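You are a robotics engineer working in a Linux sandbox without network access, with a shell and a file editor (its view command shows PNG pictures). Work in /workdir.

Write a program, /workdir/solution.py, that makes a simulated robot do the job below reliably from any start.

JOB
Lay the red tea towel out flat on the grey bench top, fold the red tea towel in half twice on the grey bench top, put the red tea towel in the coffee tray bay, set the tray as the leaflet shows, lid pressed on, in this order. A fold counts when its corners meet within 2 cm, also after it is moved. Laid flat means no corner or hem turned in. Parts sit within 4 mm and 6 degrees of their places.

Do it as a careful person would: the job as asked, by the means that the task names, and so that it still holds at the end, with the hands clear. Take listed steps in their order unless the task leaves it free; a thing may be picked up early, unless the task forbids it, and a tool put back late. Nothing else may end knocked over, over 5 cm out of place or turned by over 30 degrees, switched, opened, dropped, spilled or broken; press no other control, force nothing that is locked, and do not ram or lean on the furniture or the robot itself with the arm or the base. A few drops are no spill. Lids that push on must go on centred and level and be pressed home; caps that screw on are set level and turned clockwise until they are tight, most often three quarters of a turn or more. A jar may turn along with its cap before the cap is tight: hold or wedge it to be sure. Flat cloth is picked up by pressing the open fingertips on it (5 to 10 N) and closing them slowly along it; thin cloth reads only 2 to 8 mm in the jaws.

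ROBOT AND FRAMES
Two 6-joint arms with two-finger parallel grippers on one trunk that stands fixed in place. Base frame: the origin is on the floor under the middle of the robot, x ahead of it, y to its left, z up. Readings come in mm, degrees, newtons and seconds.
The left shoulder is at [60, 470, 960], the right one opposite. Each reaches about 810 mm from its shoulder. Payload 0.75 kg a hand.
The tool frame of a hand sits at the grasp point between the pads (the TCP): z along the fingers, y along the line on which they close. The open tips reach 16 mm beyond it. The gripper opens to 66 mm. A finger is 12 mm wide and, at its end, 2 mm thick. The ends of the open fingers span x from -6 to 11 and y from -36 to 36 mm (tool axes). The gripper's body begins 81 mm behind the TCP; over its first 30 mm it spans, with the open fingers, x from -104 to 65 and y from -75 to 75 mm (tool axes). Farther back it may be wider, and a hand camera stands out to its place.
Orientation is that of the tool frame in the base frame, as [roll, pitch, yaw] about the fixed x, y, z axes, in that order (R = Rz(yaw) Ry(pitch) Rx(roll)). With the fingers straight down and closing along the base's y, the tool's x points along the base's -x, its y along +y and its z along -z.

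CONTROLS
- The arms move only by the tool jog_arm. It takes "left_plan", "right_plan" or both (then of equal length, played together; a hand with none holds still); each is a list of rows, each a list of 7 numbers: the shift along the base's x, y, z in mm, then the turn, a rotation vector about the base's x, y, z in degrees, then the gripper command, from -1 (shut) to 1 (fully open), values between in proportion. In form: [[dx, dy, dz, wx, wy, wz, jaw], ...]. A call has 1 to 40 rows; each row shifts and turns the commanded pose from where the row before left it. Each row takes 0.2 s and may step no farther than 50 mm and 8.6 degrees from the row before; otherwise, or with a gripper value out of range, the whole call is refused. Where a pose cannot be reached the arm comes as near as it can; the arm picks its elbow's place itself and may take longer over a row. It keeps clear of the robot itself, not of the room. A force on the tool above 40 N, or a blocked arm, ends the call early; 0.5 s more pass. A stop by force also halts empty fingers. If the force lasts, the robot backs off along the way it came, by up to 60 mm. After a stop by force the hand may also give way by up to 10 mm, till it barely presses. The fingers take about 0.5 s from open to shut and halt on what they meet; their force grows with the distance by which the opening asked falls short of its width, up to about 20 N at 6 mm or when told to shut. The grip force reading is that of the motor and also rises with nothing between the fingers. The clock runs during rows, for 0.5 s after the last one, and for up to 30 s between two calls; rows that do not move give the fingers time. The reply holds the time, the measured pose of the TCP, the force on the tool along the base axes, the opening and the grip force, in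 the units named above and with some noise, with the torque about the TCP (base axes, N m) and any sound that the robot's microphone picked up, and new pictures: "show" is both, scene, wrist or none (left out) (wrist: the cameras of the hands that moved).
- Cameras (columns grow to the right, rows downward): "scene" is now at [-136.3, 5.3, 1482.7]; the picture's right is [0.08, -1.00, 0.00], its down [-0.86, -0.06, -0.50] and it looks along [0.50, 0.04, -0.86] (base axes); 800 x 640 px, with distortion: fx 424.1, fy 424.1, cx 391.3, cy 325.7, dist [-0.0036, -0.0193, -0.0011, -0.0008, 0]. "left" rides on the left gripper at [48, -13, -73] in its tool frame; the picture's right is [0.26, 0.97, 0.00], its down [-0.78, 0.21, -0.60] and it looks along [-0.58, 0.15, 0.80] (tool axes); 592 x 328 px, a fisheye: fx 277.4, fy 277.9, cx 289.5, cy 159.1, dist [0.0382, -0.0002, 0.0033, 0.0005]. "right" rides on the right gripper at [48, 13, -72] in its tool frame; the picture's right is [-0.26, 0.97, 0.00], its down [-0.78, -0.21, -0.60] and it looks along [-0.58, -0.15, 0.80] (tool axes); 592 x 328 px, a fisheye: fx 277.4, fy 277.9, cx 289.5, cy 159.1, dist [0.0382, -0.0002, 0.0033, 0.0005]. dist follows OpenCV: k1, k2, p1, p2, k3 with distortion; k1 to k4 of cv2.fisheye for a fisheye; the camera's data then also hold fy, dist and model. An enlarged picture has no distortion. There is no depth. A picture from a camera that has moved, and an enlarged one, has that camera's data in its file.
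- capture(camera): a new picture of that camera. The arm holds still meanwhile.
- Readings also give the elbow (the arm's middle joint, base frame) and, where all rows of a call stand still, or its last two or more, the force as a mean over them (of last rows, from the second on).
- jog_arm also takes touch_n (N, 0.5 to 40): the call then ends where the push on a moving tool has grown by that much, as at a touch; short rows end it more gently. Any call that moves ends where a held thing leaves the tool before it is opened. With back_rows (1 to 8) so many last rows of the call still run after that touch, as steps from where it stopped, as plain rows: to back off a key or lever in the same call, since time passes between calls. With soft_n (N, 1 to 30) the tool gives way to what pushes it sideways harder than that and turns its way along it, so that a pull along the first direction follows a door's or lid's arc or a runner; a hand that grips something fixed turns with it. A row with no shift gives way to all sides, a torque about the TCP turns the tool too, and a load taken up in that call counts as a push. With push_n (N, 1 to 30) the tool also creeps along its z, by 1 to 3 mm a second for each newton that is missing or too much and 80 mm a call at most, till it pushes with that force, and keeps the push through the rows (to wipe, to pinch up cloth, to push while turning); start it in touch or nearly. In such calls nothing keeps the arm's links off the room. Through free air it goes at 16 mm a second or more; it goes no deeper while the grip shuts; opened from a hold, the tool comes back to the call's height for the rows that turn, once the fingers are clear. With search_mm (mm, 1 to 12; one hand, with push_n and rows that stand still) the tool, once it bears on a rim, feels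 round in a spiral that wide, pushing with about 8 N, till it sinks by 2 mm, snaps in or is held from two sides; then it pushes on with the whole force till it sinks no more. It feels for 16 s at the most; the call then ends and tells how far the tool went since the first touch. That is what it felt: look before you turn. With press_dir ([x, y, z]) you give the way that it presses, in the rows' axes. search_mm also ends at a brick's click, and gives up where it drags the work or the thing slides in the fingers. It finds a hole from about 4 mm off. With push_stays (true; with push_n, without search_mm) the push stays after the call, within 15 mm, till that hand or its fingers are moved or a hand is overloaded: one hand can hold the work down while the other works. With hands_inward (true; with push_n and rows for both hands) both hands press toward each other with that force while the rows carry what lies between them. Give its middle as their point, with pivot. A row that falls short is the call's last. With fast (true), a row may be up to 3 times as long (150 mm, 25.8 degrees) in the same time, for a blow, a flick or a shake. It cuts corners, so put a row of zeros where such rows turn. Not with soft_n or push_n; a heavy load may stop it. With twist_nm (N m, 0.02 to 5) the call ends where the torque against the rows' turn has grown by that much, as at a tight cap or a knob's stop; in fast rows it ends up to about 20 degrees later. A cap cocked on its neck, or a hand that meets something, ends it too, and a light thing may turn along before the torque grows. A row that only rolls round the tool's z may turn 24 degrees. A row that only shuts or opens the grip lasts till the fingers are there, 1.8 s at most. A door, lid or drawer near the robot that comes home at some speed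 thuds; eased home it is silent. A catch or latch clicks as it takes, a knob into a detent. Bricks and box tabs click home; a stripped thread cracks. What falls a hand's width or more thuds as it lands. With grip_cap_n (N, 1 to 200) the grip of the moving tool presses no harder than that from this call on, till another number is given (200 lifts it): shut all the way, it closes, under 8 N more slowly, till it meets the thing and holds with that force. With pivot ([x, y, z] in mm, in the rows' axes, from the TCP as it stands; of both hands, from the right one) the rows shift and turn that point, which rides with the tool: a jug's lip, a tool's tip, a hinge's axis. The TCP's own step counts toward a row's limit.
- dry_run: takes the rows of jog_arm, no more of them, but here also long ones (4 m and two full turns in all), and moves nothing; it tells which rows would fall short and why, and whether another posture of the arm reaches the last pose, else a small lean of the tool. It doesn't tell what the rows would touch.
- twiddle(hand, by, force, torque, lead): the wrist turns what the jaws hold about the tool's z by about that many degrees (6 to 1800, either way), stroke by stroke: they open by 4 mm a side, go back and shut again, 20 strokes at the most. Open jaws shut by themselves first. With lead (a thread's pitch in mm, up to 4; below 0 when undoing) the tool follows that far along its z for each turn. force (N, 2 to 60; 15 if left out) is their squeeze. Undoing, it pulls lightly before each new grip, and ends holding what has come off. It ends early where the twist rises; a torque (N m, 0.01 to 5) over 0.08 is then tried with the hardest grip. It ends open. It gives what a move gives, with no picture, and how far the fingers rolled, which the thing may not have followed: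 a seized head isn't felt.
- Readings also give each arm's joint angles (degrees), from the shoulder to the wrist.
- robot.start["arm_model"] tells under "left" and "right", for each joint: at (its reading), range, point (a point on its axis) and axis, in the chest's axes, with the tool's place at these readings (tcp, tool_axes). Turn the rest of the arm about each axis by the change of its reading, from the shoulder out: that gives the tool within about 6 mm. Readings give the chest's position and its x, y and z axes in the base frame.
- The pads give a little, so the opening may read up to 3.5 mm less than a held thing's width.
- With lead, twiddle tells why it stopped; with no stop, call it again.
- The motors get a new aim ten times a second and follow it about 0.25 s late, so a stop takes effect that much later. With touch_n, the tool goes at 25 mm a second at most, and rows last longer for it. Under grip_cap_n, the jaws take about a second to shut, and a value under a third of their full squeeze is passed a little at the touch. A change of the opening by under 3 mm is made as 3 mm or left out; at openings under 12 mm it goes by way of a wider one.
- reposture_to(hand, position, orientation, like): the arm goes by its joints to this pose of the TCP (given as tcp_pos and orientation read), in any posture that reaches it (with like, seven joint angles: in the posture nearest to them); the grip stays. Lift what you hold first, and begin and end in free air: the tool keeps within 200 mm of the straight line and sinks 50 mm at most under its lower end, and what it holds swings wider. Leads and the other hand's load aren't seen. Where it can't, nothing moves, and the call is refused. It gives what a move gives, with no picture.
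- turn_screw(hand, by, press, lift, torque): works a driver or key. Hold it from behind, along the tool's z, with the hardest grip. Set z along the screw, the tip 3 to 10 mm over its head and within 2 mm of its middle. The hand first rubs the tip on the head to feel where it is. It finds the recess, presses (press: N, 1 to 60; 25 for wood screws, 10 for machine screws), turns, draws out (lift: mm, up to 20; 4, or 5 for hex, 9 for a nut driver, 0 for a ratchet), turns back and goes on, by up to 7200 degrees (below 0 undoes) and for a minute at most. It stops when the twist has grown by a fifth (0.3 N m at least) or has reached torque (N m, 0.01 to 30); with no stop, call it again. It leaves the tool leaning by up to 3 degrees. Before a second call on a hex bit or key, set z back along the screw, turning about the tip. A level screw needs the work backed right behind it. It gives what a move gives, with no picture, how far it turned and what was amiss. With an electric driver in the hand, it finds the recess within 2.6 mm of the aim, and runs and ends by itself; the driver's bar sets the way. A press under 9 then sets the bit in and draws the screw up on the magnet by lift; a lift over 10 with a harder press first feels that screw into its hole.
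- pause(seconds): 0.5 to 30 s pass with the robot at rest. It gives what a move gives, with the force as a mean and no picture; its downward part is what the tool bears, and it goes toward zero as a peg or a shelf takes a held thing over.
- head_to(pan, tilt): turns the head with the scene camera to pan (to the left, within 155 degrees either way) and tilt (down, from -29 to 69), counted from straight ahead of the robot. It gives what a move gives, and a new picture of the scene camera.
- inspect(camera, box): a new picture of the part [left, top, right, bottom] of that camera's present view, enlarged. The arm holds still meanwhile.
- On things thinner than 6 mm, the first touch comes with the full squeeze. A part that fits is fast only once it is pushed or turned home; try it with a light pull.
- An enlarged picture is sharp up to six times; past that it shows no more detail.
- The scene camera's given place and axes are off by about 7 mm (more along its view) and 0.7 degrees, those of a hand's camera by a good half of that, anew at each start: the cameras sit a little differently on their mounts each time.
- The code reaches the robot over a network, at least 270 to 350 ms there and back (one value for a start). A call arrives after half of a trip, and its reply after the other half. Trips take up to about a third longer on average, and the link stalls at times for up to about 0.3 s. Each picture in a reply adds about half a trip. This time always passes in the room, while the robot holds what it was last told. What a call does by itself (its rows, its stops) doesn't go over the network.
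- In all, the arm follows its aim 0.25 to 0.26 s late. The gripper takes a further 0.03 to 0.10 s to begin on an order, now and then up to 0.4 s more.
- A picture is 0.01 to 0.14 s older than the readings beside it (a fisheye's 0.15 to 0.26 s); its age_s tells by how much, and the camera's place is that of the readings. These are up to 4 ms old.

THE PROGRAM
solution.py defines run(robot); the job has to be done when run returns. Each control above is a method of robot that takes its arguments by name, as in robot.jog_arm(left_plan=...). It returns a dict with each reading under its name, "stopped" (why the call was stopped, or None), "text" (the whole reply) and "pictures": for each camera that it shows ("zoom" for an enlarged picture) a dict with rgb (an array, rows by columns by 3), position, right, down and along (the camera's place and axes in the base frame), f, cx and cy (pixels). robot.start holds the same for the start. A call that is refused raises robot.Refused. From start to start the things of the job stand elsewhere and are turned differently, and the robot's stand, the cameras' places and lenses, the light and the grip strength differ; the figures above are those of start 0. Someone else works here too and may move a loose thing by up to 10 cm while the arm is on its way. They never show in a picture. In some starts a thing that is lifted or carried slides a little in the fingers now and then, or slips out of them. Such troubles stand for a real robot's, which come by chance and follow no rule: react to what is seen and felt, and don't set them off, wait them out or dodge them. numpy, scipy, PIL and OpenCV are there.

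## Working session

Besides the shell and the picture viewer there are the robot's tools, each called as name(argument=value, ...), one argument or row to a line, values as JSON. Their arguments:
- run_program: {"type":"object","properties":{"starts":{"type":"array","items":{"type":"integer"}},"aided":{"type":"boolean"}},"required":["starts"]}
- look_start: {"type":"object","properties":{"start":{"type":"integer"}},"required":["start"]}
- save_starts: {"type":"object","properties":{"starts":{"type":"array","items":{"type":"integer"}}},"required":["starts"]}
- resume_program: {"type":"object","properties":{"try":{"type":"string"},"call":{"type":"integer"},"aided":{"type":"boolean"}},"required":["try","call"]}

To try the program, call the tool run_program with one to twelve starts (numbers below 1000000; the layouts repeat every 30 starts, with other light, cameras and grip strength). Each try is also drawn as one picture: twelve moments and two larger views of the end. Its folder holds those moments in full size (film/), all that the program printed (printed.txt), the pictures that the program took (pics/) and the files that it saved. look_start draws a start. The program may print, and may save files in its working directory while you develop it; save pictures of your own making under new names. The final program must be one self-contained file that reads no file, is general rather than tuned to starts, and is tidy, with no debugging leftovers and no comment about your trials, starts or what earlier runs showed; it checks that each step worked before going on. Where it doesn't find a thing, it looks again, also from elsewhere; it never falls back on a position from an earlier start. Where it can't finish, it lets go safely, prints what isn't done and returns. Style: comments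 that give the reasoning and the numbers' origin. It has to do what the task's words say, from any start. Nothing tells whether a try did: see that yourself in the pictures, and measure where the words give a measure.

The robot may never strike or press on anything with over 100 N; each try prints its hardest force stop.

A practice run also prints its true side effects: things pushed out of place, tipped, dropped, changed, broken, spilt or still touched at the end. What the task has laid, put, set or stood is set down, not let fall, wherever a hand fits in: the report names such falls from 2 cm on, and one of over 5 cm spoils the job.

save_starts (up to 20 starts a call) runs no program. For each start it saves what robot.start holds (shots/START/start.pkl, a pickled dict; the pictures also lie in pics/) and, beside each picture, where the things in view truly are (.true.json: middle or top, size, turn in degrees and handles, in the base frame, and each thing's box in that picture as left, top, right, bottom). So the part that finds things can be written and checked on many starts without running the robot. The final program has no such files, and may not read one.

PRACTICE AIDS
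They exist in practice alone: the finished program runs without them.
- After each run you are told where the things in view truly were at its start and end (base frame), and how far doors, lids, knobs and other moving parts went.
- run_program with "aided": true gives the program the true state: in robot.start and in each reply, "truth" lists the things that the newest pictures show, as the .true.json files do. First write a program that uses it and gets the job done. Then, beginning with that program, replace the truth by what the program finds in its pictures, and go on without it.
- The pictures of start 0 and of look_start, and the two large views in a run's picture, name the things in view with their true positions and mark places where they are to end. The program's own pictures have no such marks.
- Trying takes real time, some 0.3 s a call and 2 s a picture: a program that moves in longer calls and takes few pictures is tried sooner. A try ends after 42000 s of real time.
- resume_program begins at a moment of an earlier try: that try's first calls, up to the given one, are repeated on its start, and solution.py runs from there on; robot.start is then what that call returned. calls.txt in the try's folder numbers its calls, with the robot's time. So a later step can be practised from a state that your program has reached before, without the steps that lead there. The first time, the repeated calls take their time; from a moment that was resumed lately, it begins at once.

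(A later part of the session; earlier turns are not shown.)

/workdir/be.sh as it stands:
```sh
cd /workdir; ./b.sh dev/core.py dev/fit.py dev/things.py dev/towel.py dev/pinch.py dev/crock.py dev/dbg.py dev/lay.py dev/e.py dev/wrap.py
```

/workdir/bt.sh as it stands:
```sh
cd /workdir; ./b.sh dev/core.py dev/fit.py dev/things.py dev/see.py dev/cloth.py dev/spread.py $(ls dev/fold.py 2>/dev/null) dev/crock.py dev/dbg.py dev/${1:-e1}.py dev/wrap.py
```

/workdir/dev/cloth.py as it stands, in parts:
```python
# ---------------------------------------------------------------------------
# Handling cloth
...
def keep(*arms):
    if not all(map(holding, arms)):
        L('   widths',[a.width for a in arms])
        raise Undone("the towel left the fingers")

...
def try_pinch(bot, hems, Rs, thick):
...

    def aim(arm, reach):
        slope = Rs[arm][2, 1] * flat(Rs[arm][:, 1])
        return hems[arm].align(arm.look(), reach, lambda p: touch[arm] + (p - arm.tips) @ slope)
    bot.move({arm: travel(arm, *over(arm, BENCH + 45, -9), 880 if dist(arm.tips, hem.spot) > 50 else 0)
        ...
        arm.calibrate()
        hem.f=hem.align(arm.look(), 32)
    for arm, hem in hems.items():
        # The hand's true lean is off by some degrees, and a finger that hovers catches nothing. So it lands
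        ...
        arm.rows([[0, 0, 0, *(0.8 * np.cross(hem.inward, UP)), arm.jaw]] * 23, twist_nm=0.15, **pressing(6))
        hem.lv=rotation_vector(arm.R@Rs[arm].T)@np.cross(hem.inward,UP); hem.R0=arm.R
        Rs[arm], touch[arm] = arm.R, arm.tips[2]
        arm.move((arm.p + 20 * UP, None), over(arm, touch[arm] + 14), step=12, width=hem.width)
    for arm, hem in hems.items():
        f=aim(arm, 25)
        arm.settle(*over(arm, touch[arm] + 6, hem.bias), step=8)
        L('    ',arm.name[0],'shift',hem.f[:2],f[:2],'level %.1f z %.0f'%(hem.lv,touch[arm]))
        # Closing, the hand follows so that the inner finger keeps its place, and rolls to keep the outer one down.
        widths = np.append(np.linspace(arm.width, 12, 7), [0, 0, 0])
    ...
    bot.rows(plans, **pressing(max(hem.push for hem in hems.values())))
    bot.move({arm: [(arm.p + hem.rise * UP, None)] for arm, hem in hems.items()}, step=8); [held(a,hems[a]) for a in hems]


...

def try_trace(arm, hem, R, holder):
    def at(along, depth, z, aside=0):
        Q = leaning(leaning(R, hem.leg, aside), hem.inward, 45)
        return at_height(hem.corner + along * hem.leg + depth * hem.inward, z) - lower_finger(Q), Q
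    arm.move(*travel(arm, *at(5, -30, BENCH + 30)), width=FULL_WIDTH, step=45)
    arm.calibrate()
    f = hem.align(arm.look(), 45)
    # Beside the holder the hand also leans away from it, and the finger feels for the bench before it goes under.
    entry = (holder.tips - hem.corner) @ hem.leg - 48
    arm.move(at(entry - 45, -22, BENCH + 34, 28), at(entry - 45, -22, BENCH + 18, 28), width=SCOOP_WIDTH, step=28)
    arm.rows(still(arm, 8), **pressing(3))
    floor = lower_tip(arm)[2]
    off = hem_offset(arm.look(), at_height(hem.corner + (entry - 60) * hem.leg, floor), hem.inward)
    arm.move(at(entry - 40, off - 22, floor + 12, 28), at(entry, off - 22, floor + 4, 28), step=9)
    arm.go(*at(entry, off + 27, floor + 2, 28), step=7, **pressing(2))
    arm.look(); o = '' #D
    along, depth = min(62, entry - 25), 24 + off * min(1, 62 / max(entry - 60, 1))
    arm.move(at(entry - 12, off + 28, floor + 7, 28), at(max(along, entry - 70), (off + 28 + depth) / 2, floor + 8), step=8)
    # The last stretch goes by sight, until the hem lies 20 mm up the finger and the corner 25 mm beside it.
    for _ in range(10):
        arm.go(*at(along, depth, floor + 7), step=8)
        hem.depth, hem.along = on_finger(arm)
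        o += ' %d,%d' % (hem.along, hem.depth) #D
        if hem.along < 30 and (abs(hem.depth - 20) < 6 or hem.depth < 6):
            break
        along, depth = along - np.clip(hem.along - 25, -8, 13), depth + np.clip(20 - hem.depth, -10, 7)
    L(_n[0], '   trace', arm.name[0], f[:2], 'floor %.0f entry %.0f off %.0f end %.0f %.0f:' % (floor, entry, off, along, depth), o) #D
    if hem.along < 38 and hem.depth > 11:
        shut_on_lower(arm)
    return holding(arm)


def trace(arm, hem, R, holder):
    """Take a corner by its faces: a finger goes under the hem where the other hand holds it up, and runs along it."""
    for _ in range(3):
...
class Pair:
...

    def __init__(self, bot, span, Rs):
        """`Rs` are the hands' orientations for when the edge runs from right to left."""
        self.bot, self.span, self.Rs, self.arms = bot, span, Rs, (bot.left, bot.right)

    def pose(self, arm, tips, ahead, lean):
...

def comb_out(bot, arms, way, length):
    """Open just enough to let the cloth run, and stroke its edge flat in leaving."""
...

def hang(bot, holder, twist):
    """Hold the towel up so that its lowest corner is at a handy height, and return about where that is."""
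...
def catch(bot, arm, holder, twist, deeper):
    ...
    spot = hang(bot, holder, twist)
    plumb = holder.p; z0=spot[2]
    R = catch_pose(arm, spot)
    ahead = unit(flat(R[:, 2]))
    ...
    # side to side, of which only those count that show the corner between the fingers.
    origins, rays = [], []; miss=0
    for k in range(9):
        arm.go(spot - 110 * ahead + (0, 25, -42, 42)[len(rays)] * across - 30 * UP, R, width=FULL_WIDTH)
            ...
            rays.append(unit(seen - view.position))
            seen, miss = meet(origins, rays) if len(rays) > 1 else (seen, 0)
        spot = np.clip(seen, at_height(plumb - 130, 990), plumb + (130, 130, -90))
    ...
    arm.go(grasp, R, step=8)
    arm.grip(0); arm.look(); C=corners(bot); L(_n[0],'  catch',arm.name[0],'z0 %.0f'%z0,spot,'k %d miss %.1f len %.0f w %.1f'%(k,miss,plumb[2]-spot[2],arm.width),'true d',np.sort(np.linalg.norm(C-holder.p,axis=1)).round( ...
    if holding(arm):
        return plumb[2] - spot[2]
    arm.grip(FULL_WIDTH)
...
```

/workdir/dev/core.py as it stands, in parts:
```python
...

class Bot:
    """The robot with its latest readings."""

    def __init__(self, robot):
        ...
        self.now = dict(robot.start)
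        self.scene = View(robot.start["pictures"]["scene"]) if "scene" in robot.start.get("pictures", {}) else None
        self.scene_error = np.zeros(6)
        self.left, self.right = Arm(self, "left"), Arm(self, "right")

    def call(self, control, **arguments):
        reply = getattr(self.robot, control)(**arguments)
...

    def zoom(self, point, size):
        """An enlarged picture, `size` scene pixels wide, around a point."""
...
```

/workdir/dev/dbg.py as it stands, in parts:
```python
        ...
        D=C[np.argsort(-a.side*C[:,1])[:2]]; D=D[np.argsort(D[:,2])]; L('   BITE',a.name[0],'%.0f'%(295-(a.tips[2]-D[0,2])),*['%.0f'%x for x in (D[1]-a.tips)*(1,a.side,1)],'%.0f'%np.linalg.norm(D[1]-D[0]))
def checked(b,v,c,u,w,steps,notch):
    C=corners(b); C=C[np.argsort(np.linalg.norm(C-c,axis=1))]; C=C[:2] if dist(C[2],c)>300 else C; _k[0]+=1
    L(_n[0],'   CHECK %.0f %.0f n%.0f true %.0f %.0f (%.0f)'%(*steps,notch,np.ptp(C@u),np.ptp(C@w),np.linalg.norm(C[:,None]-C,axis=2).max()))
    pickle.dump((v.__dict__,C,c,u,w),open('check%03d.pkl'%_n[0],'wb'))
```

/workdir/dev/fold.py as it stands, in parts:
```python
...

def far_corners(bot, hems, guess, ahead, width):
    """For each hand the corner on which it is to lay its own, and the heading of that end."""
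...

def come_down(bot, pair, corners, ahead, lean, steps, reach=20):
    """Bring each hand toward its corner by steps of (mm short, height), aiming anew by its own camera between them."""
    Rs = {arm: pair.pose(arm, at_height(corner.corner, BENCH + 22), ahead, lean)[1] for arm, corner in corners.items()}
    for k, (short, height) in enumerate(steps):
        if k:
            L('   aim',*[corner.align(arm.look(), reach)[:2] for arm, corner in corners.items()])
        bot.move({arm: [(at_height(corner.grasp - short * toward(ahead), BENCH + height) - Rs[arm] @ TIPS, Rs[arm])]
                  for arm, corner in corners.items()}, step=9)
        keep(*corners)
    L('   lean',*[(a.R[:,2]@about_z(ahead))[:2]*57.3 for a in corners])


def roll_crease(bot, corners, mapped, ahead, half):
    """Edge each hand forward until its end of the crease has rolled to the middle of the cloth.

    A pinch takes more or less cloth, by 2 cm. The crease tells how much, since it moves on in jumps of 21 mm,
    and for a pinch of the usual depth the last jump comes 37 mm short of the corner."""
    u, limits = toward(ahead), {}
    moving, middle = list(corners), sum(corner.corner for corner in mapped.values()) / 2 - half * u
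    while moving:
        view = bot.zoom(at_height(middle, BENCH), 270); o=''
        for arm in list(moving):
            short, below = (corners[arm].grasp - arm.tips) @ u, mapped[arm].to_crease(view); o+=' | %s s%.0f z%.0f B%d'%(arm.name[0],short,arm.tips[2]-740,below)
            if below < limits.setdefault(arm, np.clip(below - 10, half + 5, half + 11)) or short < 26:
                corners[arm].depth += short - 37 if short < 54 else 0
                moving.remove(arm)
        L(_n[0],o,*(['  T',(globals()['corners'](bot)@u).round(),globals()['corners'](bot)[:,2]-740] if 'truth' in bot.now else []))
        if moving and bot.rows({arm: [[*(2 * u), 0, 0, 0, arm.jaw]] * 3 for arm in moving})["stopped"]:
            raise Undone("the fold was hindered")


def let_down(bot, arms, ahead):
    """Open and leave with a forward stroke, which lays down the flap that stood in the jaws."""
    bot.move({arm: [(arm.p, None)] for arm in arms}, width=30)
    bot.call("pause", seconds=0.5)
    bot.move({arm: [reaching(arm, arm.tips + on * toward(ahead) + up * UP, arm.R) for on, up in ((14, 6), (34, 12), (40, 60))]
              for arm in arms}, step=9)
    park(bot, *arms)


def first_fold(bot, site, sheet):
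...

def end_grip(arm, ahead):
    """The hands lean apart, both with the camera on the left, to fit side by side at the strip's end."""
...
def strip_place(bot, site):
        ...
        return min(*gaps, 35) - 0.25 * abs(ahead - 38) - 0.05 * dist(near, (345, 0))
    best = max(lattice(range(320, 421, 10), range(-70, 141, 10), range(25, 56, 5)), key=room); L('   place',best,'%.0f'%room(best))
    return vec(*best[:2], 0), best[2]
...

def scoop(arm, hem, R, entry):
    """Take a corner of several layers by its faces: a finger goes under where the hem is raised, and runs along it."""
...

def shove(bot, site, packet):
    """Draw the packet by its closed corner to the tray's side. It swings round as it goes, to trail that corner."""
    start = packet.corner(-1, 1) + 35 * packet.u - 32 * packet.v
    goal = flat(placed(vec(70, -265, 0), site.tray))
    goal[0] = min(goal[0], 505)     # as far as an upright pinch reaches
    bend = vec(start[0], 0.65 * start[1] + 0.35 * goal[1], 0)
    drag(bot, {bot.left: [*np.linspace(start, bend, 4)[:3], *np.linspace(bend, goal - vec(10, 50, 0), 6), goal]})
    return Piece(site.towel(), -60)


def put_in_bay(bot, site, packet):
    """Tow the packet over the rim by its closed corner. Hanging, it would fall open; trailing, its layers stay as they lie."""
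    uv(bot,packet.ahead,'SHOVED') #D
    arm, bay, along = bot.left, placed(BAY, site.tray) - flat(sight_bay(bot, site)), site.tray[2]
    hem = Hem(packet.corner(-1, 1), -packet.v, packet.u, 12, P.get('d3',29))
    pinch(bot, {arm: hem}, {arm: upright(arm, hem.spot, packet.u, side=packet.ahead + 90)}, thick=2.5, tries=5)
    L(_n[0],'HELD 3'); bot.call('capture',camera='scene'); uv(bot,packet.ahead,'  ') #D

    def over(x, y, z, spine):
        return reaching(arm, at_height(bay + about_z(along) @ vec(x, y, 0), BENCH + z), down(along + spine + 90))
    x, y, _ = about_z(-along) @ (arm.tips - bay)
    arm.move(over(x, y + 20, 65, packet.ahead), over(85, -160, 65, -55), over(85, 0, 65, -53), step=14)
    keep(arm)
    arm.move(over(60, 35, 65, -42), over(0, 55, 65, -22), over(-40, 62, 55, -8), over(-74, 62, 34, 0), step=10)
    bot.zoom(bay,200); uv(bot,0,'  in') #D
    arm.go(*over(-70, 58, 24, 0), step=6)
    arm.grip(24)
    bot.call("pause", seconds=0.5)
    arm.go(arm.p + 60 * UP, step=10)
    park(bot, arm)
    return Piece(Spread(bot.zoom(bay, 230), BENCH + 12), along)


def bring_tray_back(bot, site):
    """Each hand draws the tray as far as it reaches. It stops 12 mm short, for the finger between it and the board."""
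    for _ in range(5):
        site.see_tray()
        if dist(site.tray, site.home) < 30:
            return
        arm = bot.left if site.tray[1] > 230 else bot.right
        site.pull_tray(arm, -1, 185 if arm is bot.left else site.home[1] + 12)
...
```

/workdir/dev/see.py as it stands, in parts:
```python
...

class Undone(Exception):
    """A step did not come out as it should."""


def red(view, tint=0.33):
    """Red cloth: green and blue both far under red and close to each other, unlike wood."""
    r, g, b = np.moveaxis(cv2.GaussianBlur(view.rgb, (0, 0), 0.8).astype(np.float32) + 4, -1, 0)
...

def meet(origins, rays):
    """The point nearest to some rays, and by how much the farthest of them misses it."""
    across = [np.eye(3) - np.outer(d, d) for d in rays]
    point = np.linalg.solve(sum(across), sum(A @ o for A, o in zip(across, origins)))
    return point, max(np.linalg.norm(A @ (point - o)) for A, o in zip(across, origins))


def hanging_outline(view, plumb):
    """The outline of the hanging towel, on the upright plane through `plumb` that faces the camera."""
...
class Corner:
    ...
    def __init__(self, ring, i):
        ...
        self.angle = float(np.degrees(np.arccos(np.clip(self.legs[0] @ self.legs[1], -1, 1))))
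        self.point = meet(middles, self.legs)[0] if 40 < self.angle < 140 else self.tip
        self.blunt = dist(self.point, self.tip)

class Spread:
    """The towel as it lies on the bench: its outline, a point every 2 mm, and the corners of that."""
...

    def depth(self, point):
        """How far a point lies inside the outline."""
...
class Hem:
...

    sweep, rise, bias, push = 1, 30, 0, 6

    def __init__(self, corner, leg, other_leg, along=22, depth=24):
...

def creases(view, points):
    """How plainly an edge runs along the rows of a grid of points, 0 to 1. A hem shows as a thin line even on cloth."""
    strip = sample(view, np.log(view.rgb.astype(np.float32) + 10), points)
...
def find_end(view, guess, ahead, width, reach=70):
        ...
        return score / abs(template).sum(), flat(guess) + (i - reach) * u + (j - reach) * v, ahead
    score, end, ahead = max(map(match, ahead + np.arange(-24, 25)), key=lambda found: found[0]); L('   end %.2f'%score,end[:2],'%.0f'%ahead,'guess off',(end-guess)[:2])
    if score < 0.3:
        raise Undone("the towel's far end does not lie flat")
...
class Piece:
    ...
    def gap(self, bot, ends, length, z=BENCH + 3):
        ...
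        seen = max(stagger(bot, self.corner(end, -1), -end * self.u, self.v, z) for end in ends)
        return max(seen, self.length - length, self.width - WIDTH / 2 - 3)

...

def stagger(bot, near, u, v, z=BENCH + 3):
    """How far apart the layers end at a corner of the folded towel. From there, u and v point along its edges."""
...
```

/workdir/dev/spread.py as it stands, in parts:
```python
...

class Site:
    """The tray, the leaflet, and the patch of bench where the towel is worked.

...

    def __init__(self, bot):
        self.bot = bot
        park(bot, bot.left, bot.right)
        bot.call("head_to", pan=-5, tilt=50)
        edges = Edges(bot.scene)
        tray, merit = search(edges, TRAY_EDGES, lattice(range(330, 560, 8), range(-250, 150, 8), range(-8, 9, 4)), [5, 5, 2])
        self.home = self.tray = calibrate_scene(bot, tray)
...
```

```bash
cd /workdir; mkdir -p dev/old166; cp dev/{see,cloth,spread,fold,crock,things,dbg}.py dev/old166/; cat > tmp/ed1.py <<'E'
import re
def sub(f,a,b,n=1):
    s=open('/workdir/dev/'+f).read(); assert s.count(a)>=1,(f,a); assert n!=1 or s.count(a)==1,(f,a,s.count(a)); open('/workdir/dev/'+f,'w').write(s.replace(a,b))
def block(f,start,end,new):
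    s=open('/workdir/dev/'+f).read(); i=s.index(start); j=s.index(end,i+1) if end else len(s); open('/workdir/dev/'+f,'w').write(s[:i]+new+s[j:])
E
cat > tmp/ed2.py <<'E'
exec(open('/workdir/tmp/ed1.py').read())
f='see.py'
block(f,'class Spread:','    def depth(self','''def evenly(outline, pitch):
    """An outline with its points so many mm apart, running anticlockwise."""
    run = np.append(0, np.cumsum(np.linalg.norm(np.diff(outline, axis=0), axis=1)))
    ring = np.column_stack([np.interp(np.arange(0, run[-1], pitch), run, outline[:, k]) for k in range(3)])
    return ring if cv2.contourArea(ring[:, :2].astype(np.float32), oriented=True) > 0 else ring[::-1]


def vertices(ring, reach):
    """Where an outline turns outward by over 34 degrees within so many points to either side. Wavy hems stay under that."""
    back, on = ring - np.roll(ring, reach, 0), np.roll(ring, -reach, 0) - ring
    bend = np.degrees(np.arctan2(np.cross(back, on)[:, 2], (back * on).sum(1)))
    return np.flatnonzero((bend == ndimage.maximum_filter1d(bend, 2 * reach + 1, mode="wrap")) & (bend > 34))


class Spread:
    """The towel as it lies on the bench: its outline and the corners of that."""

    def __init__(self, view, z=BENCH + 2):
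        self.view = view
        patches = [view.on_level(outline, z) for outline in outlines(red(view))]
        # Red things beyond the arms' reach are not the towel.
        patches = [p for p in patches if (abs(np.median(p, 0)[:2] - (480, 100)) < (330, 700)).all()]
        if not patches:
            raise Undone("the towel is not in sight on the bench")
        self.outline = ndimage.gaussian_filter1d(patches[0], 1.5, axis=0, mode="wrap")
        self.ring = evenly(self.outline, 2)
        self.area = cv2.contourArea(self.ring[:, :2].astype(np.float32))
        self.corners = [Corner(self.ring, i) for i in vertices(self.ring, 12)]

''')
block(f,'def creases(','def creases(' and '    """How plainly','''def riding_corner(arm):
    """How far the corner that lies on the lower finger stands out on the side away from the camera.

    It is the lowest cloth in the picture, and lies some 27 mm up the finger."""
    view = arm.look()
    for outline in outlines(red(view, 0.7))[:1]:
        eye, ray = (view.position - arm.tips) @ arm.R, view.ray(outline[np.argmax(outline[:, 1])]) @ arm.R
        return ray[0] * (27 + eye[2]) / ray[2] - eye[0]
    return 0


def creases(view, points):
''')
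sub(f,"""key=lambda found: found[0]); L('   end""","""key=lambda found: found[0])
    L('   end""")
sub(f,"(end-guess)[:2])\n","(end-guess)[:2]) #D\n")
block(f,'def stagger(',None,'''def stagger(bot, near, u, v, z):
    """How far apart the layers end at a corner of the folded towel. From there, u and v point along its edges.

    Layers that cross make steps in the outline, and the others show by their hems."""
    spread = Spread(bot.zoom(at_height(near + 45 * (u + v), z), 133), z)
    ring = evenly(spread.outline, 0.5)
    close = np.linalg.norm(ring - ring[np.argmin(ring @ (u + v))], axis=1) < 50
    corner = at_height((ring[close] @ u).min() * u + (ring[close] @ v).min() * v, z)
    ends = [(innermost_hem(spread.view, corner, v, u), innermost_hem(spread.view, corner, u, v))]
    ends += [((ring[i] - corner) @ u, (ring[i] - corner) @ v) for i in vertices(ring, 6) if close[i]]
    checked(bot, spread.view, corner, u, v, ends) #D
    return np.hypot(*np.max(ends, 0))
''')
sub('dbg.py',"def checked(b,v,c,u,w,steps,notch):","def checked(b,v,c,u,w,ends):")
sub('dbg.py',"""'   CHECK %.0f %.0f n%.0f true %.0f %.0f (%.0f)'%(*steps,notch,np.ptp(C@u),np.ptp(C@w),np.linalg.norm(C[:,None]-C,axis=2).max()))""",
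 """'   CHECK %.0f true %.0f (%.0f %.0f z%.0f)'%(np.hypot(*np.max(ends,0)),np.linalg.norm(C[:,None]-C,axis=2).max(),np.ptp(C@u),np.ptp(C@w),np.ptp(C[:,2])),*['%d,%d'%e for e in ends])""")
sub(f,"    sweep, rise, bias, push = 1, 30, 0, 6\n","""    # How far the hand follows the inner finger in closing (0 to 1), how high it then rises (mm), how hard it presses (N).
    sweep, rise, push = 1, 30, 6
""")

f='cloth.py'
sub(f,"        L('   widths',[a.width for a in arms])\n","        L('   widths',[a.width for a in arms]) #D\n")
sub(f,"        hem.f=hem.align(arm.look(), 32)\n","        hem.align(arm.look(), 32)\n")
sub(f,"        hem.lv=rotation_vector(arm.R@Rs[arm].T)@np.cross(hem.inward,UP); hem.R0=arm.R\n","        hem.lv=rotation_vector(arm.R@Rs[arm].T)@np.cross(hem.inward,UP) #D\n")
sub(f,"""        f=aim(arm, 25)
        arm.settle(*over(arm, touch[arm] + 6, hem.bias), step=8)
        L('    ',arm.name[0],'shift',hem.f[:2],f[:2],'level %.1f z %.0f'%(hem.lv,touch[arm]))
""","""        aim(arm)
        arm.settle(*over(arm, touch[arm] + 6), step=8)
        L('    ',arm.name[0],'shift',hem.shift[:2],'level %.1f z %.0f'%(hem.lv,touch[arm])) #D
""")
sub(f,"    def aim(arm, reach):","    def aim(arm):")
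sub(f,"        return hems[arm].align(arm.look(), reach, lambda","        hems[arm].align(arm.look(), 25, lambda")
sub(f,"step=8); [held(a,hems[a]) for a in hems]\n","step=8)\n    [held(a,hems[a]) for a in hems] #D\n")
block(f,'def try_trace(','def trace(','''def try_trace(arm, hem, R, holder):
    def at(along, depth, z, aside=0):
        Q = leaning(leaning(R, hem.leg, aside), hem.inward, 45)
        return at_height(hem.corner + along * hem.leg + depth * hem.inward, z) - lower_finger(Q), Q
    arm.move(*travel(arm, *at(5, -30, BENCH + 30)), width=FULL_WIDTH, step=45)
    arm.calibrate()
    hem.align(arm.look(), 45)
    # Beside the holder the hand also leans away from it, and the finger feels for the bench before it goes under.
    entry = max((holder.tips - hem.corner) @ hem.leg - 48, 85)
    arm.move(at(entry - 45, -26, BENCH + 34, 28), at(entry - 45, -26, BENCH + 18, 28), width=SCOOP_WIDTH, step=28)
    arm.rows(still(arm, 8), **pressing(3))
    floor = lower_tip(arm)[2]
    off = hem_offset(arm.look(), at_height(hem.corner + (entry - 60) * hem.leg, floor), hem.inward)
    arm.move(at(entry - 40, off - 22, floor + 12, 28), at(entry, off - 22, floor + 4, 28), step=9)
    off = max(off, -4)      # a raised hem looks nearer than it is
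    arm.go(*at(entry, off + 28, floor + 2, 28), step=7, **pressing(2))
    o = '' #D
    # The finger runs 3 cm in from the hem: nearer to it, the hem curls up and slips off.
    along, depth = 62, 31 + off / 4
    arm.move(at(entry - 12, off + 31, floor + 7, 28), at(max(along, entry - 70), (off + 31 + depth) / 2, floor + 8), step=8)
    # The last stretch goes by sight, until the corner lies 25 mm beside the finger.
    for _ in range(8):
        arm.go(*at(along, depth, floor + 6), step=8)
        lies, beside = on_finger(arm)
        o += ' %d,%d' % (beside, lies) #D
        if beside < 30:
            shut_on_lower(arm)
            break
        along, depth = along - min(beside - 25, 13), depth - np.clip(lies - 28, 0, 10)
    L(_n[0], '   trace', arm.name[0], hem.shift[:2], 'floor %.0f entry %.0f off %.0f end %.0f %.0f:' % (floor, entry, off, along, depth), o, 'w', arm.width) #D
    return holding(arm)


''')
sub(f,'''    def __init__(self, bot, span, Rs):
        """`Rs` are the hands' orientations for when the edge runs from right to left."""
        self.bot, self.span, self.Rs, self.arms = bot, span, Rs, (bot.left, bot.right)
''','''    def __init__(self, bot, span, Rs, bite=24):
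        """`Rs` are the hands' orientations for when the edge runs from right to left; they hold it `bite` mm deep."""
        self.bot, self.span, self.Rs, self.bite, self.arms = bot, span, Rs, bite, (bot.left, bot.right)
''')
block(f,'def comb_out(','def hang(','''def stroke_off(bot, width, way, path):
    """Both hands open and leave by a path of (mm on, mm up). The rear fingers lay down the flap that stood in the jaws."""
    arms = bot.left, bot.right
    bot.move({arm: [(arm.p, None)] for arm in arms}, width=width)
    bot.call("pause", seconds=0.5)
    bot.move({arm: [reaching(arm, arm.tips + on * way + up * UP, arm.R) for on, up in path] for arm in arms}, step=9)
    park(bot, *arms)


''')
sub(f,"    plumb = holder.p; z0=spot[2]\n","    plumb = holder.p\n")
sub(f,"    origins, rays = [], []; miss=0\n    for k in range(9):","    origins, rays = [], []\n    for _ in range(9):")
sub(f,"            seen, miss = meet(origins, rays) if len(rays) > 1 else (seen, 0)","            seen = meet(origins, rays) if len(rays) > 1 else seen")
block(f,"    arm.grip(0); arm.look(); C=corners","    if holding(arm):","""    arm.grip(0)
    C=corners(bot); L(_n[0],'  catch',arm.name[0],spot,'len %.0f w %.1f'%(plumb[2]-spot[2],arm.width),'true d',np.sort(np.linalg.norm(C-holder.p,axis=1)).round()) #D
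""")
block('see.py','def meet(','def hanging_outline','''def meet(origins, rays):
    """The point nearest to some rays."""
    across = [np.eye(3) - np.outer(d, d) for d in rays]
    return np.linalg.solve(sum(across), sum(A @ o for A, o in zip(across, origins)))


''')
sub('see.py',"meet(middles, self.legs)[0]","meet(middles, self.legs)")

f='spread.py'
block(f,'    def __init__(self, bot):','        x, y, _ = self.home','''    def __init__(self, bot):
        self.bot = bot
        park(bot, bot.left, bot.right)
        self.home = self.tray = look_for(bot, "the tray", -5, 50, self.find_tray)
        self.leaflet = look_for(bot, "the leaflet", *WORK_VIEW, self.find_leaflet)
''')
sub(f,"class Site:\n","WORK_VIEW = 8, 47       # the head's pan and tilt that take in all of the bench that the hands reach\n\n\nclass Site:\n")
block(f,"        L('site'",'    def bench_beyond','''        L('site',self.home,self.leaflet,'0.5 edge %.0f aside %.0f near %.0f middle %.0f'%(self.edge,self.aside-y,self.near,self.middle)) #D

    def find_tray(self):
        poses = lattice(range(330, 560, 8), range(-250, 150, 8), range(-8, 9, 4))
        return calibrate_scene(self.bot, search(Edges(self.bot.scene), TRAY_EDGES, poses, [5, 5, 2])[0])

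    def find_leaflet(self):
        poses = self.home * (1, 1, 0) + lattice(range(130, 330, 8), range(-220, 60, 8), range(-12, 13, 3))
        leaflet, merit = search(Edges(self.bot.scene), LEAFLET_EDGES, poses, [5, 5, 2])
        L('leaflet %.2f'%merit) #D
        return leaflet if merit > 0.25 else None

''')
sub(f,"        arm.grip(0, grip_cap_n=200); w=arm.width\n","        arm.grip(0, grip_cap_n=200)\n        L(_n[0],'  tray w',arm.width) #D\n")
sub(f,"; L(_n[0],'  tray w',w,self.tray)","")
block(f,'    def see_tray(','    is_clear =','''    def see_tray(self):
        self.tray = look_for(self.bot, "the tray", WORK_VIEW[0] + 25 * (self.tray[1] > 200), WORK_VIEW[1],
                             lambda: find_tray(self.bot, self.tray))
        L('   tray seen',self.tray) #D
        self.bot.face(*WORK_VIEW)

''')
sub(f,'''            self.see_tray()
            self.bot.call("head_to", pan=8, tilt=47)
''','''            self.see_tray()
''')
sub(f,"        heap = site.towel()\n",'        heap = look_for(bot, "the towel", *WORK_VIEW, site.towel)\n')
sub(f,"if length > LENGTH - 5 and","if length > LENGTH + 8 and")
sub(f,"; bot.zoom(vec(x+30,y,980),400)","")
sub(f,"    triangle, choices = site.towel(), []; pt(bot,'triangle')\n","    triangle, choices = site.towel(), []\n    pt(bot,'triangle') #D\n")
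sub(f,"depth=26))); L('   tip'","depth=26)))\n            L('   tip'")
sub(f,"choices[-1][0]))\n","choices[-1][0])) #D\n")
sub(f,"    let_go(bot, arm); hem.sweep=0\n","    let_go(bot, arm)\n    hem.sweep = 0\n")
block(f,'def lay_sheet(','def flaws(','''def unfold(bot, strip, gap):
    """Take a badly folded strip up again by its upper layer, which is all that fingers catch when both stand on it."""
    depth = 38 + min(gap, 25)
    patches = {arm: Patch(strip.corner(arm.side, -1) - arm.side * 32 * strip.u + depth * strip.v, strip.v)
               for arm in (bot.left, bot.right)}
    for patch in patches.values():
        patch.sweep, patch.push = Pleat.sweep, Pleat.push
    pinch(bot, patches, thick=0)
    return Pair(bot, dist(bot.left.tips, bot.right.tips) + 8, {arm: down(90 * arm.side) for arm in patches}, 70)


def lay_sheet(bot, site, pair):
    """Hang the towel from its long hem and draw it down onto the bench, away from the robot.

    The way starts shallow, which bends the bottom hem back before it bears weight and could tuck under.
    It ends so low that the flap in the jaws cannot fall back beneath the fingers."""
    hang, span = WIDTH - pair.bite, pair.span

    def at(x, z, lean=15):
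        return vec(site.near + x, site.middle, BENCH + z), 0, lean
    pair.span = span - 25
    pair.go(at(60, hang + 70, 0), step=25)
    pair.span = span + 6
    pair.go(at(-20, hang + 50, 0), step=15)
    bot.zoom(vec(site.near-20,site.middle,920),400); bites(bot) #D
    pair.go(at(-63, hang + 30), at(-63, hang + 14), step=12)
    bot.call("pause", seconds=1)
    pair.go(at(40, hang - 32, 0), at(hang - 22, 30, 0), at(hang - 4, 11, 5), step=15)
    bot.zoom(vec(430,site.middle,740),300) #D
    stroke_off(bot, 16, AHEAD, [(22, 0), (38, 3), (38, 40)])
    return site.towel()


''')
sub(f,"len(sheet.corners))\n","len(sheet.corners)) #D\n")
sub(f,"    if dist(a, b) < LENGTH - 45 or abs(heading(a - b) - 90) > 25:","    if dist(a, b) < LENGTH - 45 or abs(heading(a - b) - 90) > 25 or sheet.area < 0.65 * LENGTH * WIDTH:")
sub(f,"    a, b, u = near_hem(site.towel()); pt(bot,'DRAGGED')\n","    a, b, u = near_hem(site.towel())\n    pt(bot,'DRAGGED') #D\n")
sub(f,"    pinch(bot, {left: Pleat(b + np.clip(-b[1], 150, 220) * v, u)}, thick=0)\n","    # A pleat raises the hem for the first finger to go under. It draws each corner in by half its width.\n    pinch(bot, {left: Pleat(b + 205 * v, u)}, thick=0)\n")
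sub(f,"    hems = {left: Hem(a - 25 * v, -v, u), right: Hem(b + 30 * v, v, u)}","    hems = {left: Hem(a - 25 * v - 15 * u, -v, u), right: Hem(b + 30 * v - 15 * u, v, u)}")
sub(f,"    pair = Pair(bot, LENGTH - 55, Rs)\n","    pair = Pair(bot, LENGTH - 55, Rs, 27)\n")
block(f,'def lay_flat(',None,'''def shake_out(bot, site, holder):
    """From a heap, or from the one hand that holds it anyhow, get the towel's long hem into both hands."""
    take_diagonal(bot, site, holder or pick_up(bot, site))
    L(_n[0],'DIAGONAL',bot.clock) #D
    lay_triangle(bot, site)
    return take_long_hem(bot, site)


def lay_flat(bot, site, pair):
    """Laying it again by the near hem turns the towel over, so what was creased in the fingers then hangs free."""
    for last in (False, False, False, True):
        sheet = lay_sheet(bot, site, pair)
        pt(bot,'SHEET') #D
        if flaws(sheet) < 15:   # a flat towel's outline is within 10 mm, and the narrowest turned hem takes off 20
            return sheet
        if last:
            raise Undone("the towel does not lie flat")
        pair, _ = take_near_hem(bot, site, sheet)
        L(_n[0],'NEAR HEM',bot.clock) #D
''')

f='core.py'
sub(f,'''    def call(self, control, **arguments):''','''    clock = property(lambda self: self.now["clock"])

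    def call(self, control, **arguments):''')
sub(f,'''    def zoom(self, point, size):''','''    def face(self, pan, tilt):
        if (pan, tilt) != self.facing:
            self.call("head_to", pan=pan, tilt=tilt)
            self.facing = pan, tilt

    def zoom(self, point, size):''')
sub(f,'''        self.scene = View(robot.start["pictures"]["scene"]) if "scene" in robot.start.get("pictures", {}) else None
''','''        self.scene = self.facing = None
''')
block('see.py','class Undone','def red(','')
sub(f,'''class Bot:
''','''class Undone(Exception):
    """A step did not come out as it should."""


class Bot:
''')
s=open('/workdir/dev/core.py').read().rstrip('\n')+'''


def look_for(bot, name, pan, tilt, find):
    """What `find` returns with the head turned so. Where it finds nothing, the head looks again from either side."""
    for aside, lower in ((0, 0), (20, 4), (-20, -4)):
        bot.face(pan + aside, tilt + lower)
        try:
            found = find()
        except Undone:
            continue
        if found is not None:
            bot.face(pan, tilt)
            return found
    raise Undone(name + " is not in sight")
'''
open('/workdir/dev/core.py','w').write(s)

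f='fold.py'
block(f,'def come_down(','def end_grip(','''def come_down(bot, pair, corners, ahead, lean, steps, reach=20):
    """Bring each hand toward its corner by steps of (mm short, height), aiming anew by its own camera between them."""
    Rs = {arm: pair.pose(arm, at_height(corner.corner, BENCH + 22), ahead, lean)[1] for arm, corner in corners.items()}
    for k, (short, height) in enumerate(steps):
        if k:
            for arm, corner in corners.items():
                corner.align(arm.look(), reach)
            L('   aim',*[c.shift[:2] for c in corners.values()]) #D
        bot.move({arm: [(at_height(corner.grasp - short * toward(ahead), BENCH + height) - Rs[arm] @ TIPS, Rs[arm])]
                  for arm, corner in corners.items()}, step=9)
        keep(*corners)


def roll_crease(bot, corners, mapped, ahead):
    """Edge each hand forward until its end of the crease has rolled to the middle of the cloth.

    A hand holds more or less of the cloth, by 2 cm. The crease tells how much, since it moves on in jumps of 21 mm,
    and for a hold of the usual depth the last jump comes 37 mm short of the corner."""
    u, moving = toward(ahead), list(corners)
    middle = at_height(sum(corner.corner for corner in mapped.values()) / 2 - WIDTH / 2 * u, BENCH)
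    o='' #D
    while moving:
        view = bot.zoom(middle, 270)
        for arm in list(moving):
            short = (corners[arm].grasp - arm.tips) @ u
            o+=' %s%.0f:%d'%(arm.name[0],short,mapped[arm].to_crease(view)) #D
            if mapped[arm].to_crease(view) < WIDTH / 2 + 7 or short < 26:
                corners[arm].depth += min(short - 37, 32)
                moving.remove(arm)
        if moving and bot.rows({arm: [[*(2 * u), 0, 0, 0, arm.jaw]] * 3 for arm in moving})["stopped"]:
            raise Undone("the fold was hindered")
    L(_n[0],'  roll',o) #D


def let_down(bot, ahead):
    stroke_off(bot, 30, toward(ahead), [(14, 6), (34, 12), (40, 60)])


def first_fold(bot, site, sheet):
    """Turn the near long hem over onto the far one. Lifting it also draws the far one within reach."""
    pair, hems = take_near_hem(bot, site, sheet)
    L(_n[0],'HELD 1') #D
    foot = vec(max(285, site.edge + 25), site.middle, BENCH)
    pair.go(*[(foot + vec(x, 0, z), 0, lean) for x, z, lean in ((5, 85, -10), (0, 130, -21), (18, 117, -28))], step=12)
    corners, ahead = far_corners(bot, hems, foot + 195 * AHEAD, 0, LENGTH)
    mapped = {arm: copy.copy(corner) for arm, corner in corners.items()}
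    end = sum(corner.grasp for corner in corners.values()) / 2
    pair.go((at_height(end - 130 * toward(ahead), BENCH + 98), ahead, -35), step=12)
    come_down(bot, pair, corners, ahead, -35, [(102, 75), (80, 60)], 35)
    roll_crease(bot, corners, mapped, ahead)
    come_down(bot, pair, corners, ahead, -35, [(19, 60), (10, 42), (2, 25)])
    v=bot.zoom(at_height(foot+130*AHEAD,740),270); L('   lowB',*[m.to_crease(v) for m in mapped.values()]) #D
    let_down(bot, ahead)
    strip = Piece(site.towel(), ahead + 90)
    L('   beyond',*['%.0f'%((strip.corner(a.side,-1)-m.corner)@toward(ahead)) for a,m in mapped.items()]); pf(bot,'FOLD1'); uv(bot,strip.ahead,'  ') #D
    return strip


''')
sub(f,"key=room); L('   place',best,'%.0f'%room(best))","key=room)")
block(f,'def scoop(','# ------','''def holds_two(arm):
    """Unloaded, one layer reads up to 2.3 mm in the jaws and two from 2.7 on. The pads give 0.013 mm for each newton."""
    return holding(arm) and arm.width + 0.013 * arm.bot.now[arm.name + "_grasp_force"] > 2.5


def scoop(arm, hem, R, entry):
    """Take a corner of two layers by its faces: a finger goes under where the hem is raised, and runs along it."""
    R = leaning(R, hem.inward, 45)

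    def at(along, depth, z):
        return at_height(hem.corner + along * hem.leg + depth * hem.inward, z) - lower_finger(R), R
    for deeper in (0, 4):
        arm.move(*travel(arm, *at(20, -25, BENCH + 35)), width=FULL_WIDTH, step=45)
        arm.calibrate()
        hem.align(arm.look(), 32)
        arm.go(*at(20, -20, BENCH + 15), width=SCOOP_WIDTH, step=12)
        arm.rows(still(arm, 8), **pressing(3))
        floor = lower_tip(arm)[2]
        hem.align(arm.look(), 20, lambda p: floor)
        arm.move(at(25, -25, floor + 25), at(entry - 4, -20, floor + 25), at(entry - 2, -10, floor + 2), step=8)
        arm.go(*at(entry, 21 + deeper, floor + 2), step=6, **pressing(2))
        # The corner creeps some 10 mm toward the finger as it rides up on it.
        arm.move(at(entry - 10, 23 + deeper, floor + 5), at(27 + deeper, 19 + deeper, floor + 4), step=5)
        hem.along = 24 + np.clip(riding_corner(arm) - RIDE, -8, 8)
        shut_on_lower(arm)
        L(_n[0],'   scoop a%.0f w %.1f f %.0f'%(hem.along,arm.width,arm.bot.now['right_grasp_force'])) #D
        if holds_two(arm):
            return True
        arm.grip(SCOOP_WIDTH)
        arm.go(arm.p - 45 * arm.R[:, 2], step=12)
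    return False


def take_strip_end(bot, site, strip):
    """The left hand pinches up the closed corner of the strip's near end, and the right one scoops up the open one."""
    left, right = arms = bot.left, bot.right
    for depth in (28, 32):
        hems = {arm: Hem(corner.point, -arm.side * strip.v, strip.u, 14, depth) for arm, corner in zip(arms, strip.spread.quad(strip.ahead))}
        hems[left].rise = 25
        pinch(bot, {left: hems[left]}, {left: end_grip(left, strip.ahead)}, thick=2)
        if scoop(right, hems[right], end_grip(right, strip.ahead), strip.width - 50):
            hems[left].along = 11   # a pinch draws the closed edge toward the fingers
            return hems
        left.go(left.p - 10 * UP, step=8)
        stroke_off(bot, 30, -strip.u, [(30, 3), (36, 50)])
        strip = Piece(site.towel(), strip.ahead)
        pf(bot,'AGAIN') #D
        if strip.gap(bot, [-1], LENGTH) > STRIP_GAP + 4:
            break
    raise Undone("both layers of the strip's end could not be taken")


def second_fold(bot, site, strip):
    """Turn the strip's near end over onto its far one. Lifting it also draws the far one within reach."""
    left, right = arms = bot.left, bot.right
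    hems, ahead, u = take_strip_end(bot, site, strip), strip.ahead, strip.u
    L(_n[0],'HELD 2') #D
    start = at_height((left.tips + right.tips) / 2, BENCH + 55)
    pair = Pair(bot, (left.tips - right.tips) @ strip.v + 4, {arm: end_grip(arm, 0) for arm in arms})
    bot.move({arm: arm.arc(*pair.pose(arm, start + arm.side * pair.span / 2 * strip.v, ahead, 0)) for arm in arms}, step=10, twist=5)
    held(right,hems[right]) #D
    # The crease is to lie as near as the head still sees it, and as far right as the hand keeps off the crockery.
    crease = vec(max(300, site.edge + 70), max(site.home[1] - 120, -125), BENCH)
    pair.go(*[(crease - back * u + up * UP, ahead, lean) for back, up, lean in ((15, 110, -7), (66, 175, -13), (30, 150, -18))], step=12)
    corners, ahead = far_corners(bot, hems, crease + LENGTH / 2 * u, ahead, strip.width)
    end, u = sum(corner.grasp for corner in corners.values()) / 2, toward(ahead)
    pair.go(*[(at_height(end - short * u, BENCH + height), ahead, -22) for short, height in ((175, 135), (135, 95))], step=11)
    come_down(bot, pair, corners, ahead, -22, [(100, 70), (80, 60)], 35)
    # A double crease rolls on smoothly, and the corner lands as far ahead as the hand's advance and height came to.
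    come_down(bot, pair, corners, ahead, -22, [(58, 58), (41, 55), (26, 40), (14, 25)])
    bot.zoom(at_height(end-100*u,750),190); uv(bot,ahead,'  ') #D
    whole = holds_two(right)
    let_down(bot, ahead)
    packet = Piece(site.towel(), ahead)
    uv(bot,packet.ahead,'FOLD2 t=%d'%bot.clock) #D
    if not whole:
        raise Undone("a layer slipped in the second fold")
    return packet


''')
block(f,'def shove(',None,'''def shove(bot, site, packet):
    """Draw the packet by its closed corner to the tray's side. It swings round as it goes, to trail that corner."""
    start = packet.corner(-1, 1) + 35 * packet.u - 32 * packet.v
    goal = flat(placed(vec(70, -305, 0), site.tray))    # this leaves 7 cm for a finger between that corner and the wall
    goal[0] = min(goal[0], 505)     # as far as an upright pinch reaches
    bend = vec(start[0], 0.65 * start[1] + 0.35 * goal[1], 0)
    drag(bot, {bot.left: [*np.linspace(start, bend, 4)[:3], *np.linspace(bend, goal - vec(10, 50, 0), 6), goal]})
    return Piece(site.towel(), -65)


def tow_in(bot, site, packet):
    """Tow the packet over the rim by its closed corner. Hanging, it would fall open; trailing, its layers stay as they lie."""
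    uv(bot,packet.ahead,'SHOVED') #D
    arm, bay, along = bot.left, placed(BAY, site.tray) - flat(sight_bay(bot, site)), site.tray[2]
    hem = Hem(packet.corner(-1, 1), -packet.v, packet.u, 12, 29)
    pinch(bot, {arm: hem}, {arm: upright(arm, hem.spot, packet.u, side=packet.ahead + 90)}, thick=2.5, tries=5)
    L(_n[0],'HELD 3'); bot.call('capture',camera='scene'); uv(bot,packet.ahead,'  ') #D

    def over(x, y, z, spine):
        return reaching(arm, at_height(bay + about_z(along) @ vec(x, y, 0), BENCH + z), down(along + spine + 90))
    # The way runs along the far wall and then the left one, and the hand turns as the trailing packet does.
    x, y, _ = about_z(-along) @ (arm.tips - bay)
    arm.move(over(x, y + 30, 65, packet.ahead), over(85, -160, 65, -55), over(85, 0, 65, -53), step=14)
    arm.move(over(75, 52, 65, -49), over(40, 78, 65, -39), over(-30, 80, 55, -18), over(-60, 74, 42, -8), over(-82, 68, 32, 0), step=10)
    bot.zoom(bay,200); uv(bot,0,'  in') #D
    arm.go(*over(-79, 65, 24, 0), step=6)
    arm.grip(24)
    bot.call("pause", seconds=0.5)
    arm.go(arm.p + 60 * UP, step=10)
    park(bot, arm)


def centre_in_bay(bot, site):
    """Where the packet's open end still rests on a wall, slide it to the bay's middle. Returns the packet."""
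    site.see_tray()
    bay, along = placed(BAY, site.tray), site.tray[2]
    for last in (False, False, True):
        packet = Piece(Spread(bot.zoom(bay, 230), BENCH + 12), along)
        uv(bot,packet.ahead,'BAY'); pf(bot,'BAYED'); L('   ends',*[((packet.corner(1, side) - bay) @ about_z(along))[:2] for side in (1, -1)]) #D
        if all((abs((packet.corner(1, side) - bay) @ about_z(along))[:2] < BAY_HALF + 10 * last).all() for side in (1, -1)):
            return packet
        if last or dist(packet.middle, bay) > 70:
            raise Undone("the towel does not lie in the bay")
        drag(bot, {bot.left: np.linspace(packet.middle + 35 * packet.u, flat(bay) + 35 * toward(along), 10)})


def bring_tray_back(bot, site):
    """Each hand draws the tray as far as it reaches. It stops 12 mm short, for the finger between it and the board."""
    for _ in range(5):
        arm = bot.left if site.tray[1] > 230 else bot.right
        site.pull_tray(arm, -1, 185 if arm is bot.left else site.home[1] + 12)
        park(bot, arm)
        site.see_tray()
        if dist(site.tray, site.home) < 30:
            return
    raise Undone("the tray would not slide back")
''')
sub(f,'''def far_corners(''','''# The corners have to meet within 20 mm. The first fold's error carries over into the second, and the pictures show
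# up to 3 mm less than there is on the bench. In the bay, seen at more of a slant, they show rather more.
STRIP_GAP, PACKET_GAP, BAY_GAP = 14, 17, 21
RIDE = 0


def far_corners(''')
sub('see.py',"self.length - length, self.width","self.length - length - 4, self.width")
sub('things.py',"BAY = vec(0, 84, TRAY_FLOOR)\n","BAY, BAY_HALF = vec(0, 84, TRAY_FLOOR), vec(123, 96)\n")
sub('things.py',"TRAY_HALF, TRAY_FLOOR, TRAY_RIM, RING_TOP = vec(128, 185), 745.5","TRAY_FLOOR, TRAY_RIM, RING_TOP = 745.5")
E
python3 tmp/ed2.py && grep -n "TRAY_HALF" dev/{core,fit,things,see,cloth,spread,fold,crock}.py; cat b.sh; cat tmp/k.py; cat tmp/mock.py | head -40; grep -h "tray seen\|^site" runs/16[356]_*/log.txt | sed -E 's/.*\] (0\.[0-9]+).*/\1/' | sort | uniq -c | paste -sd' ' | sed -E 's/ +/ /g'; grep -h "plan cost" runs/*/log.txt | tail -12
```

```text
#!/bin/bash
cd /workdir; cat "$@" > solution.py && python3 -m py_compile solution.py && echo built
exec(open('/workdir/tmp/mock.py').read())
seq=iter([(15,40),(18,33),(20,26)]*20); _of=on_finger
def on_finger(a): _of(a); return next(seq)
for x,y in ((445,50),(495,-150)):
    m,b,s=make(x,y); sheet=s.towel(); m.rect=(vec(365+147,s.middle,0),0,295,392)
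    _fc=far_corners
    def far_corners(bot,hems,g,h,w):
        m.rect=(flat(g)-100*toward(h),h,200,w); return _fc(bot,hems,g,h,w)
    first_fold(b,s,sheet); print('t',m.t); m.rect=(vec(420,s.middle,0),90,396,149); st=Piece(s.towel(),90); print(st.gap(b,(1,-1),396))
    n,h=strip_place(b,s); m.rect=(n+196*toward(h),h,396,149); pk=second_fold(b,s,slew(b,s,st)); far_corners=_fc
    g=vec(min(x+70,505),s.tray[1]-265,0); m.rect=(g+65*toward(-58)-43*toward(32),-58,200,155); put_in_bay(b,s,shove(b,s,pk))
import json,sys,os
os.makedirs('/tmp/mock',exist_ok=True); src=open('/workdir/solution.py').read(); os.chdir('/tmp/mock'); exec(compile(src,'/workdir/solution.py','exec'))
L=lambda *a:print(*a)
class Mock:
    class Refused(Exception): pass
    def __init__(s):
        s.p={'left':vec(300,680,1040),'right':vec(300,-680,1040)}; s.R={a:down(180) for a in s.p}; s.w={a:66. for a in s.p}; s.t=0
        s.rect=(vec(437,0,0),0,295,392); s.scene=json.load(open('/workdir/runs/163_start57/pics/'+sorted([f for f in os.listdir('/workdir/runs/163_start57/pics') if f.endswith('scene.json')])[5])); s.start=s.rep(); s.start['pictures']={'scene':s.pic('scene')}
    def rep(s):
        r=dict(clock=s.t,stopped=None,text='',pictures={})
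        for a in s.p: r.update({a+'_tcp_pos':s.p[a]-vec(0,0,6),a+'_orientation':Rotation.from_matrix(s.R[a]).as_euler('xyz',degrees=True),a+'_gripper_width':max(s.w[a],1.6),a+'_grasp_force':20,a+'_ft_force':[0,0,0],a+'_torque':[0,0,0],a+'_joint angles':[0,0,0,0,0,50,0]})
        return r
    def pic(s,c,box=None):
        if c=='scene': j=dict(s.scene)
        else:
            k=1 if c=='left' else -1; R=s.R[c]; j=dict(position=s.p[c]-vec(0,0,6)+R@vec(48,-13*k,-73),right=R@vec(.26*k,.97,0),down=R@vec(-.78,.21*k,-.6),along=R@vec(-.58,.15*k,.8),f=277.4,cx=289.5,cy=159.1,dist=[.038,0,0,0],model='fisheye')
        h,w=(640,800) if c=='scene' else (328,592)
        if box: z=800/(box[2]-box[0]); j.update(f=j['f']*z,fy=j['f']*z,cx=(j['cx']-box[0])*z,cy=(j['cy']-box[1])*z,dist=[0]*5)
        j['rgb']=np.full((h,w,3),170,np.uint8); P_=View(j).on_level(np.stack(np.meshgrid(np.arange(w),np.arange(h)),-1),741)
        m,hd,a,b=s.rect; q=abs((P_-m)@about_z(hd)); j['rgb'][(q[...,0]<a/2)&(q[...,1]<b/2)]=(190,60,55); j['rgb']+=np.random.randint(0,5,j['rgb'].shape).astype(np.uint8); return j
    def jog_arm(s,left_plan=None,right_plan=None,**k):
        for a,pl in (('left',left_plan),('right',right_plan)):
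            if pl is None: continue
            assert 0<len(pl)<=40 and (left_plan is None or right_plan is None or len(left_plan)==len(right_plan)); bad=None
            for r in (pl[:11] if 'twist_nm' in k else pl):
                assert np.linalg.norm(r[:3])<=50 and np.linalg.norm(r[3:6])<=8.6 and abs(r[6])<=1,r
                s.p[a]=s.p[a]+r[:3]; s.R[a]=Rotation.from_rotvec(r[3:6],degrees=True).as_matrix()@s.R[a]; s.w[a]=(r[6]+1)*33
                A=getattr(s.bot,a); q=A.joints(s.p[a],s.R[a])
                if q[1]>70 or abs(q[3])>172 or not 4<q[4]<126 or abs(q[5])>175: bad=q.round()
                body=s.p[a]+np.array([[x,y,z] for x,y in ((-104,0),(65,0),(0,75),(0,-75)) for z in (-81,-111)])@s.R[a].T
                if ((body[:,0]<205)&(body[:,2]<840)).any() or body[:,2].min()<750: bad='body',body.min(0).round()
            if bad is not None: print('   LIMIT',_n[0]+1,a,bad,s.p[a].round())
            if 'push_n' in k: s.p[a][2]+=746-min((s.p[a]+s.R[a]@vec(4,y*s.w[a]/2,16))[2] for y in (1,-1))
        s.t+=.2*len(left_plan or right_plan)+.9; return s.rep()
    def capture(s,camera): s.t+=.6; r=s.rep(); r['pictures'][camera]=s.pic(camera); return r
    def head_to(s,**k): return s.capture('scene')
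    def inspect(s,camera,box): s.t+=.6; r=s.rep(); r['pictures']['zoom']=s.pic(camera,box); return r
    def pause(s,seconds): s.t+=seconds; return s.rep()
def make(x=445,y=-50):
    m=Mock(); b=m.bot=Bot(m); s=Site.__new__(Site); s.bot=b; s.home=vec(x,y,0); s.leaflet=vec(x+225,y-85,0); s.tray=vec(x,y+540,0); s.edge=x-222; s.near=max(s.edge+25,290); s.aside=y+545; s.middle=float(np.clip(0,y+72,y+134)); m.rect=(vec(s.near+147,s.middle,0),0,295,392)
 2 0.42 5 0.43 2 0.44 4 0.45 9 0.46 3 0.47 2 0.48 1 0.49 1 0.50 1 0.51 2 0.52 1 0.53 1 0.59 2 0.61 1 0.62 2 0.64 3 0.65 2 0.66 2 0.67 2 0.69 1 0.70 4 0.71 2 0.72 3 0.73 5 0.74 4 0.75 4 0.76 5 0.77 2 0.78 2 0.79 5 0.80 4 0.81 6 0.82 1 0.83 1 0.85
   plan cost [1.4 1.9 0.4 0.5 0.2 0.3]
   plan cost [2.  1.6 0.5 1.2 0.7 0.8]
   plan cost [2.  1.8 1.2 1.  0.7 0.8]
   plan cost [1.3 1.7 0.5 0.7 0.6 0.9]
   plan cost [2.  1.4 0.8 0.8 1.  0.9]
   plan cost [1.8 1.5 0.5 0.2 0.2 0.4]
   plan cost [0.5 1.8 0.4 0.9 0.4 0.3]
   plan cost [2.5 1.7 1.2 0.7 0.8 0.9]
   plan cost [1.9 1.6 1.1 1.1 0.5 0.6]
   plan cost [1.2 1.4 0.3 0.9 0.2 0.5]
   plan cost [1.3 1.3 0.5 0.7 0.4 0.5]
   plan cost [1.9 1.7 0.2 0.3 0.3 0.4]
```

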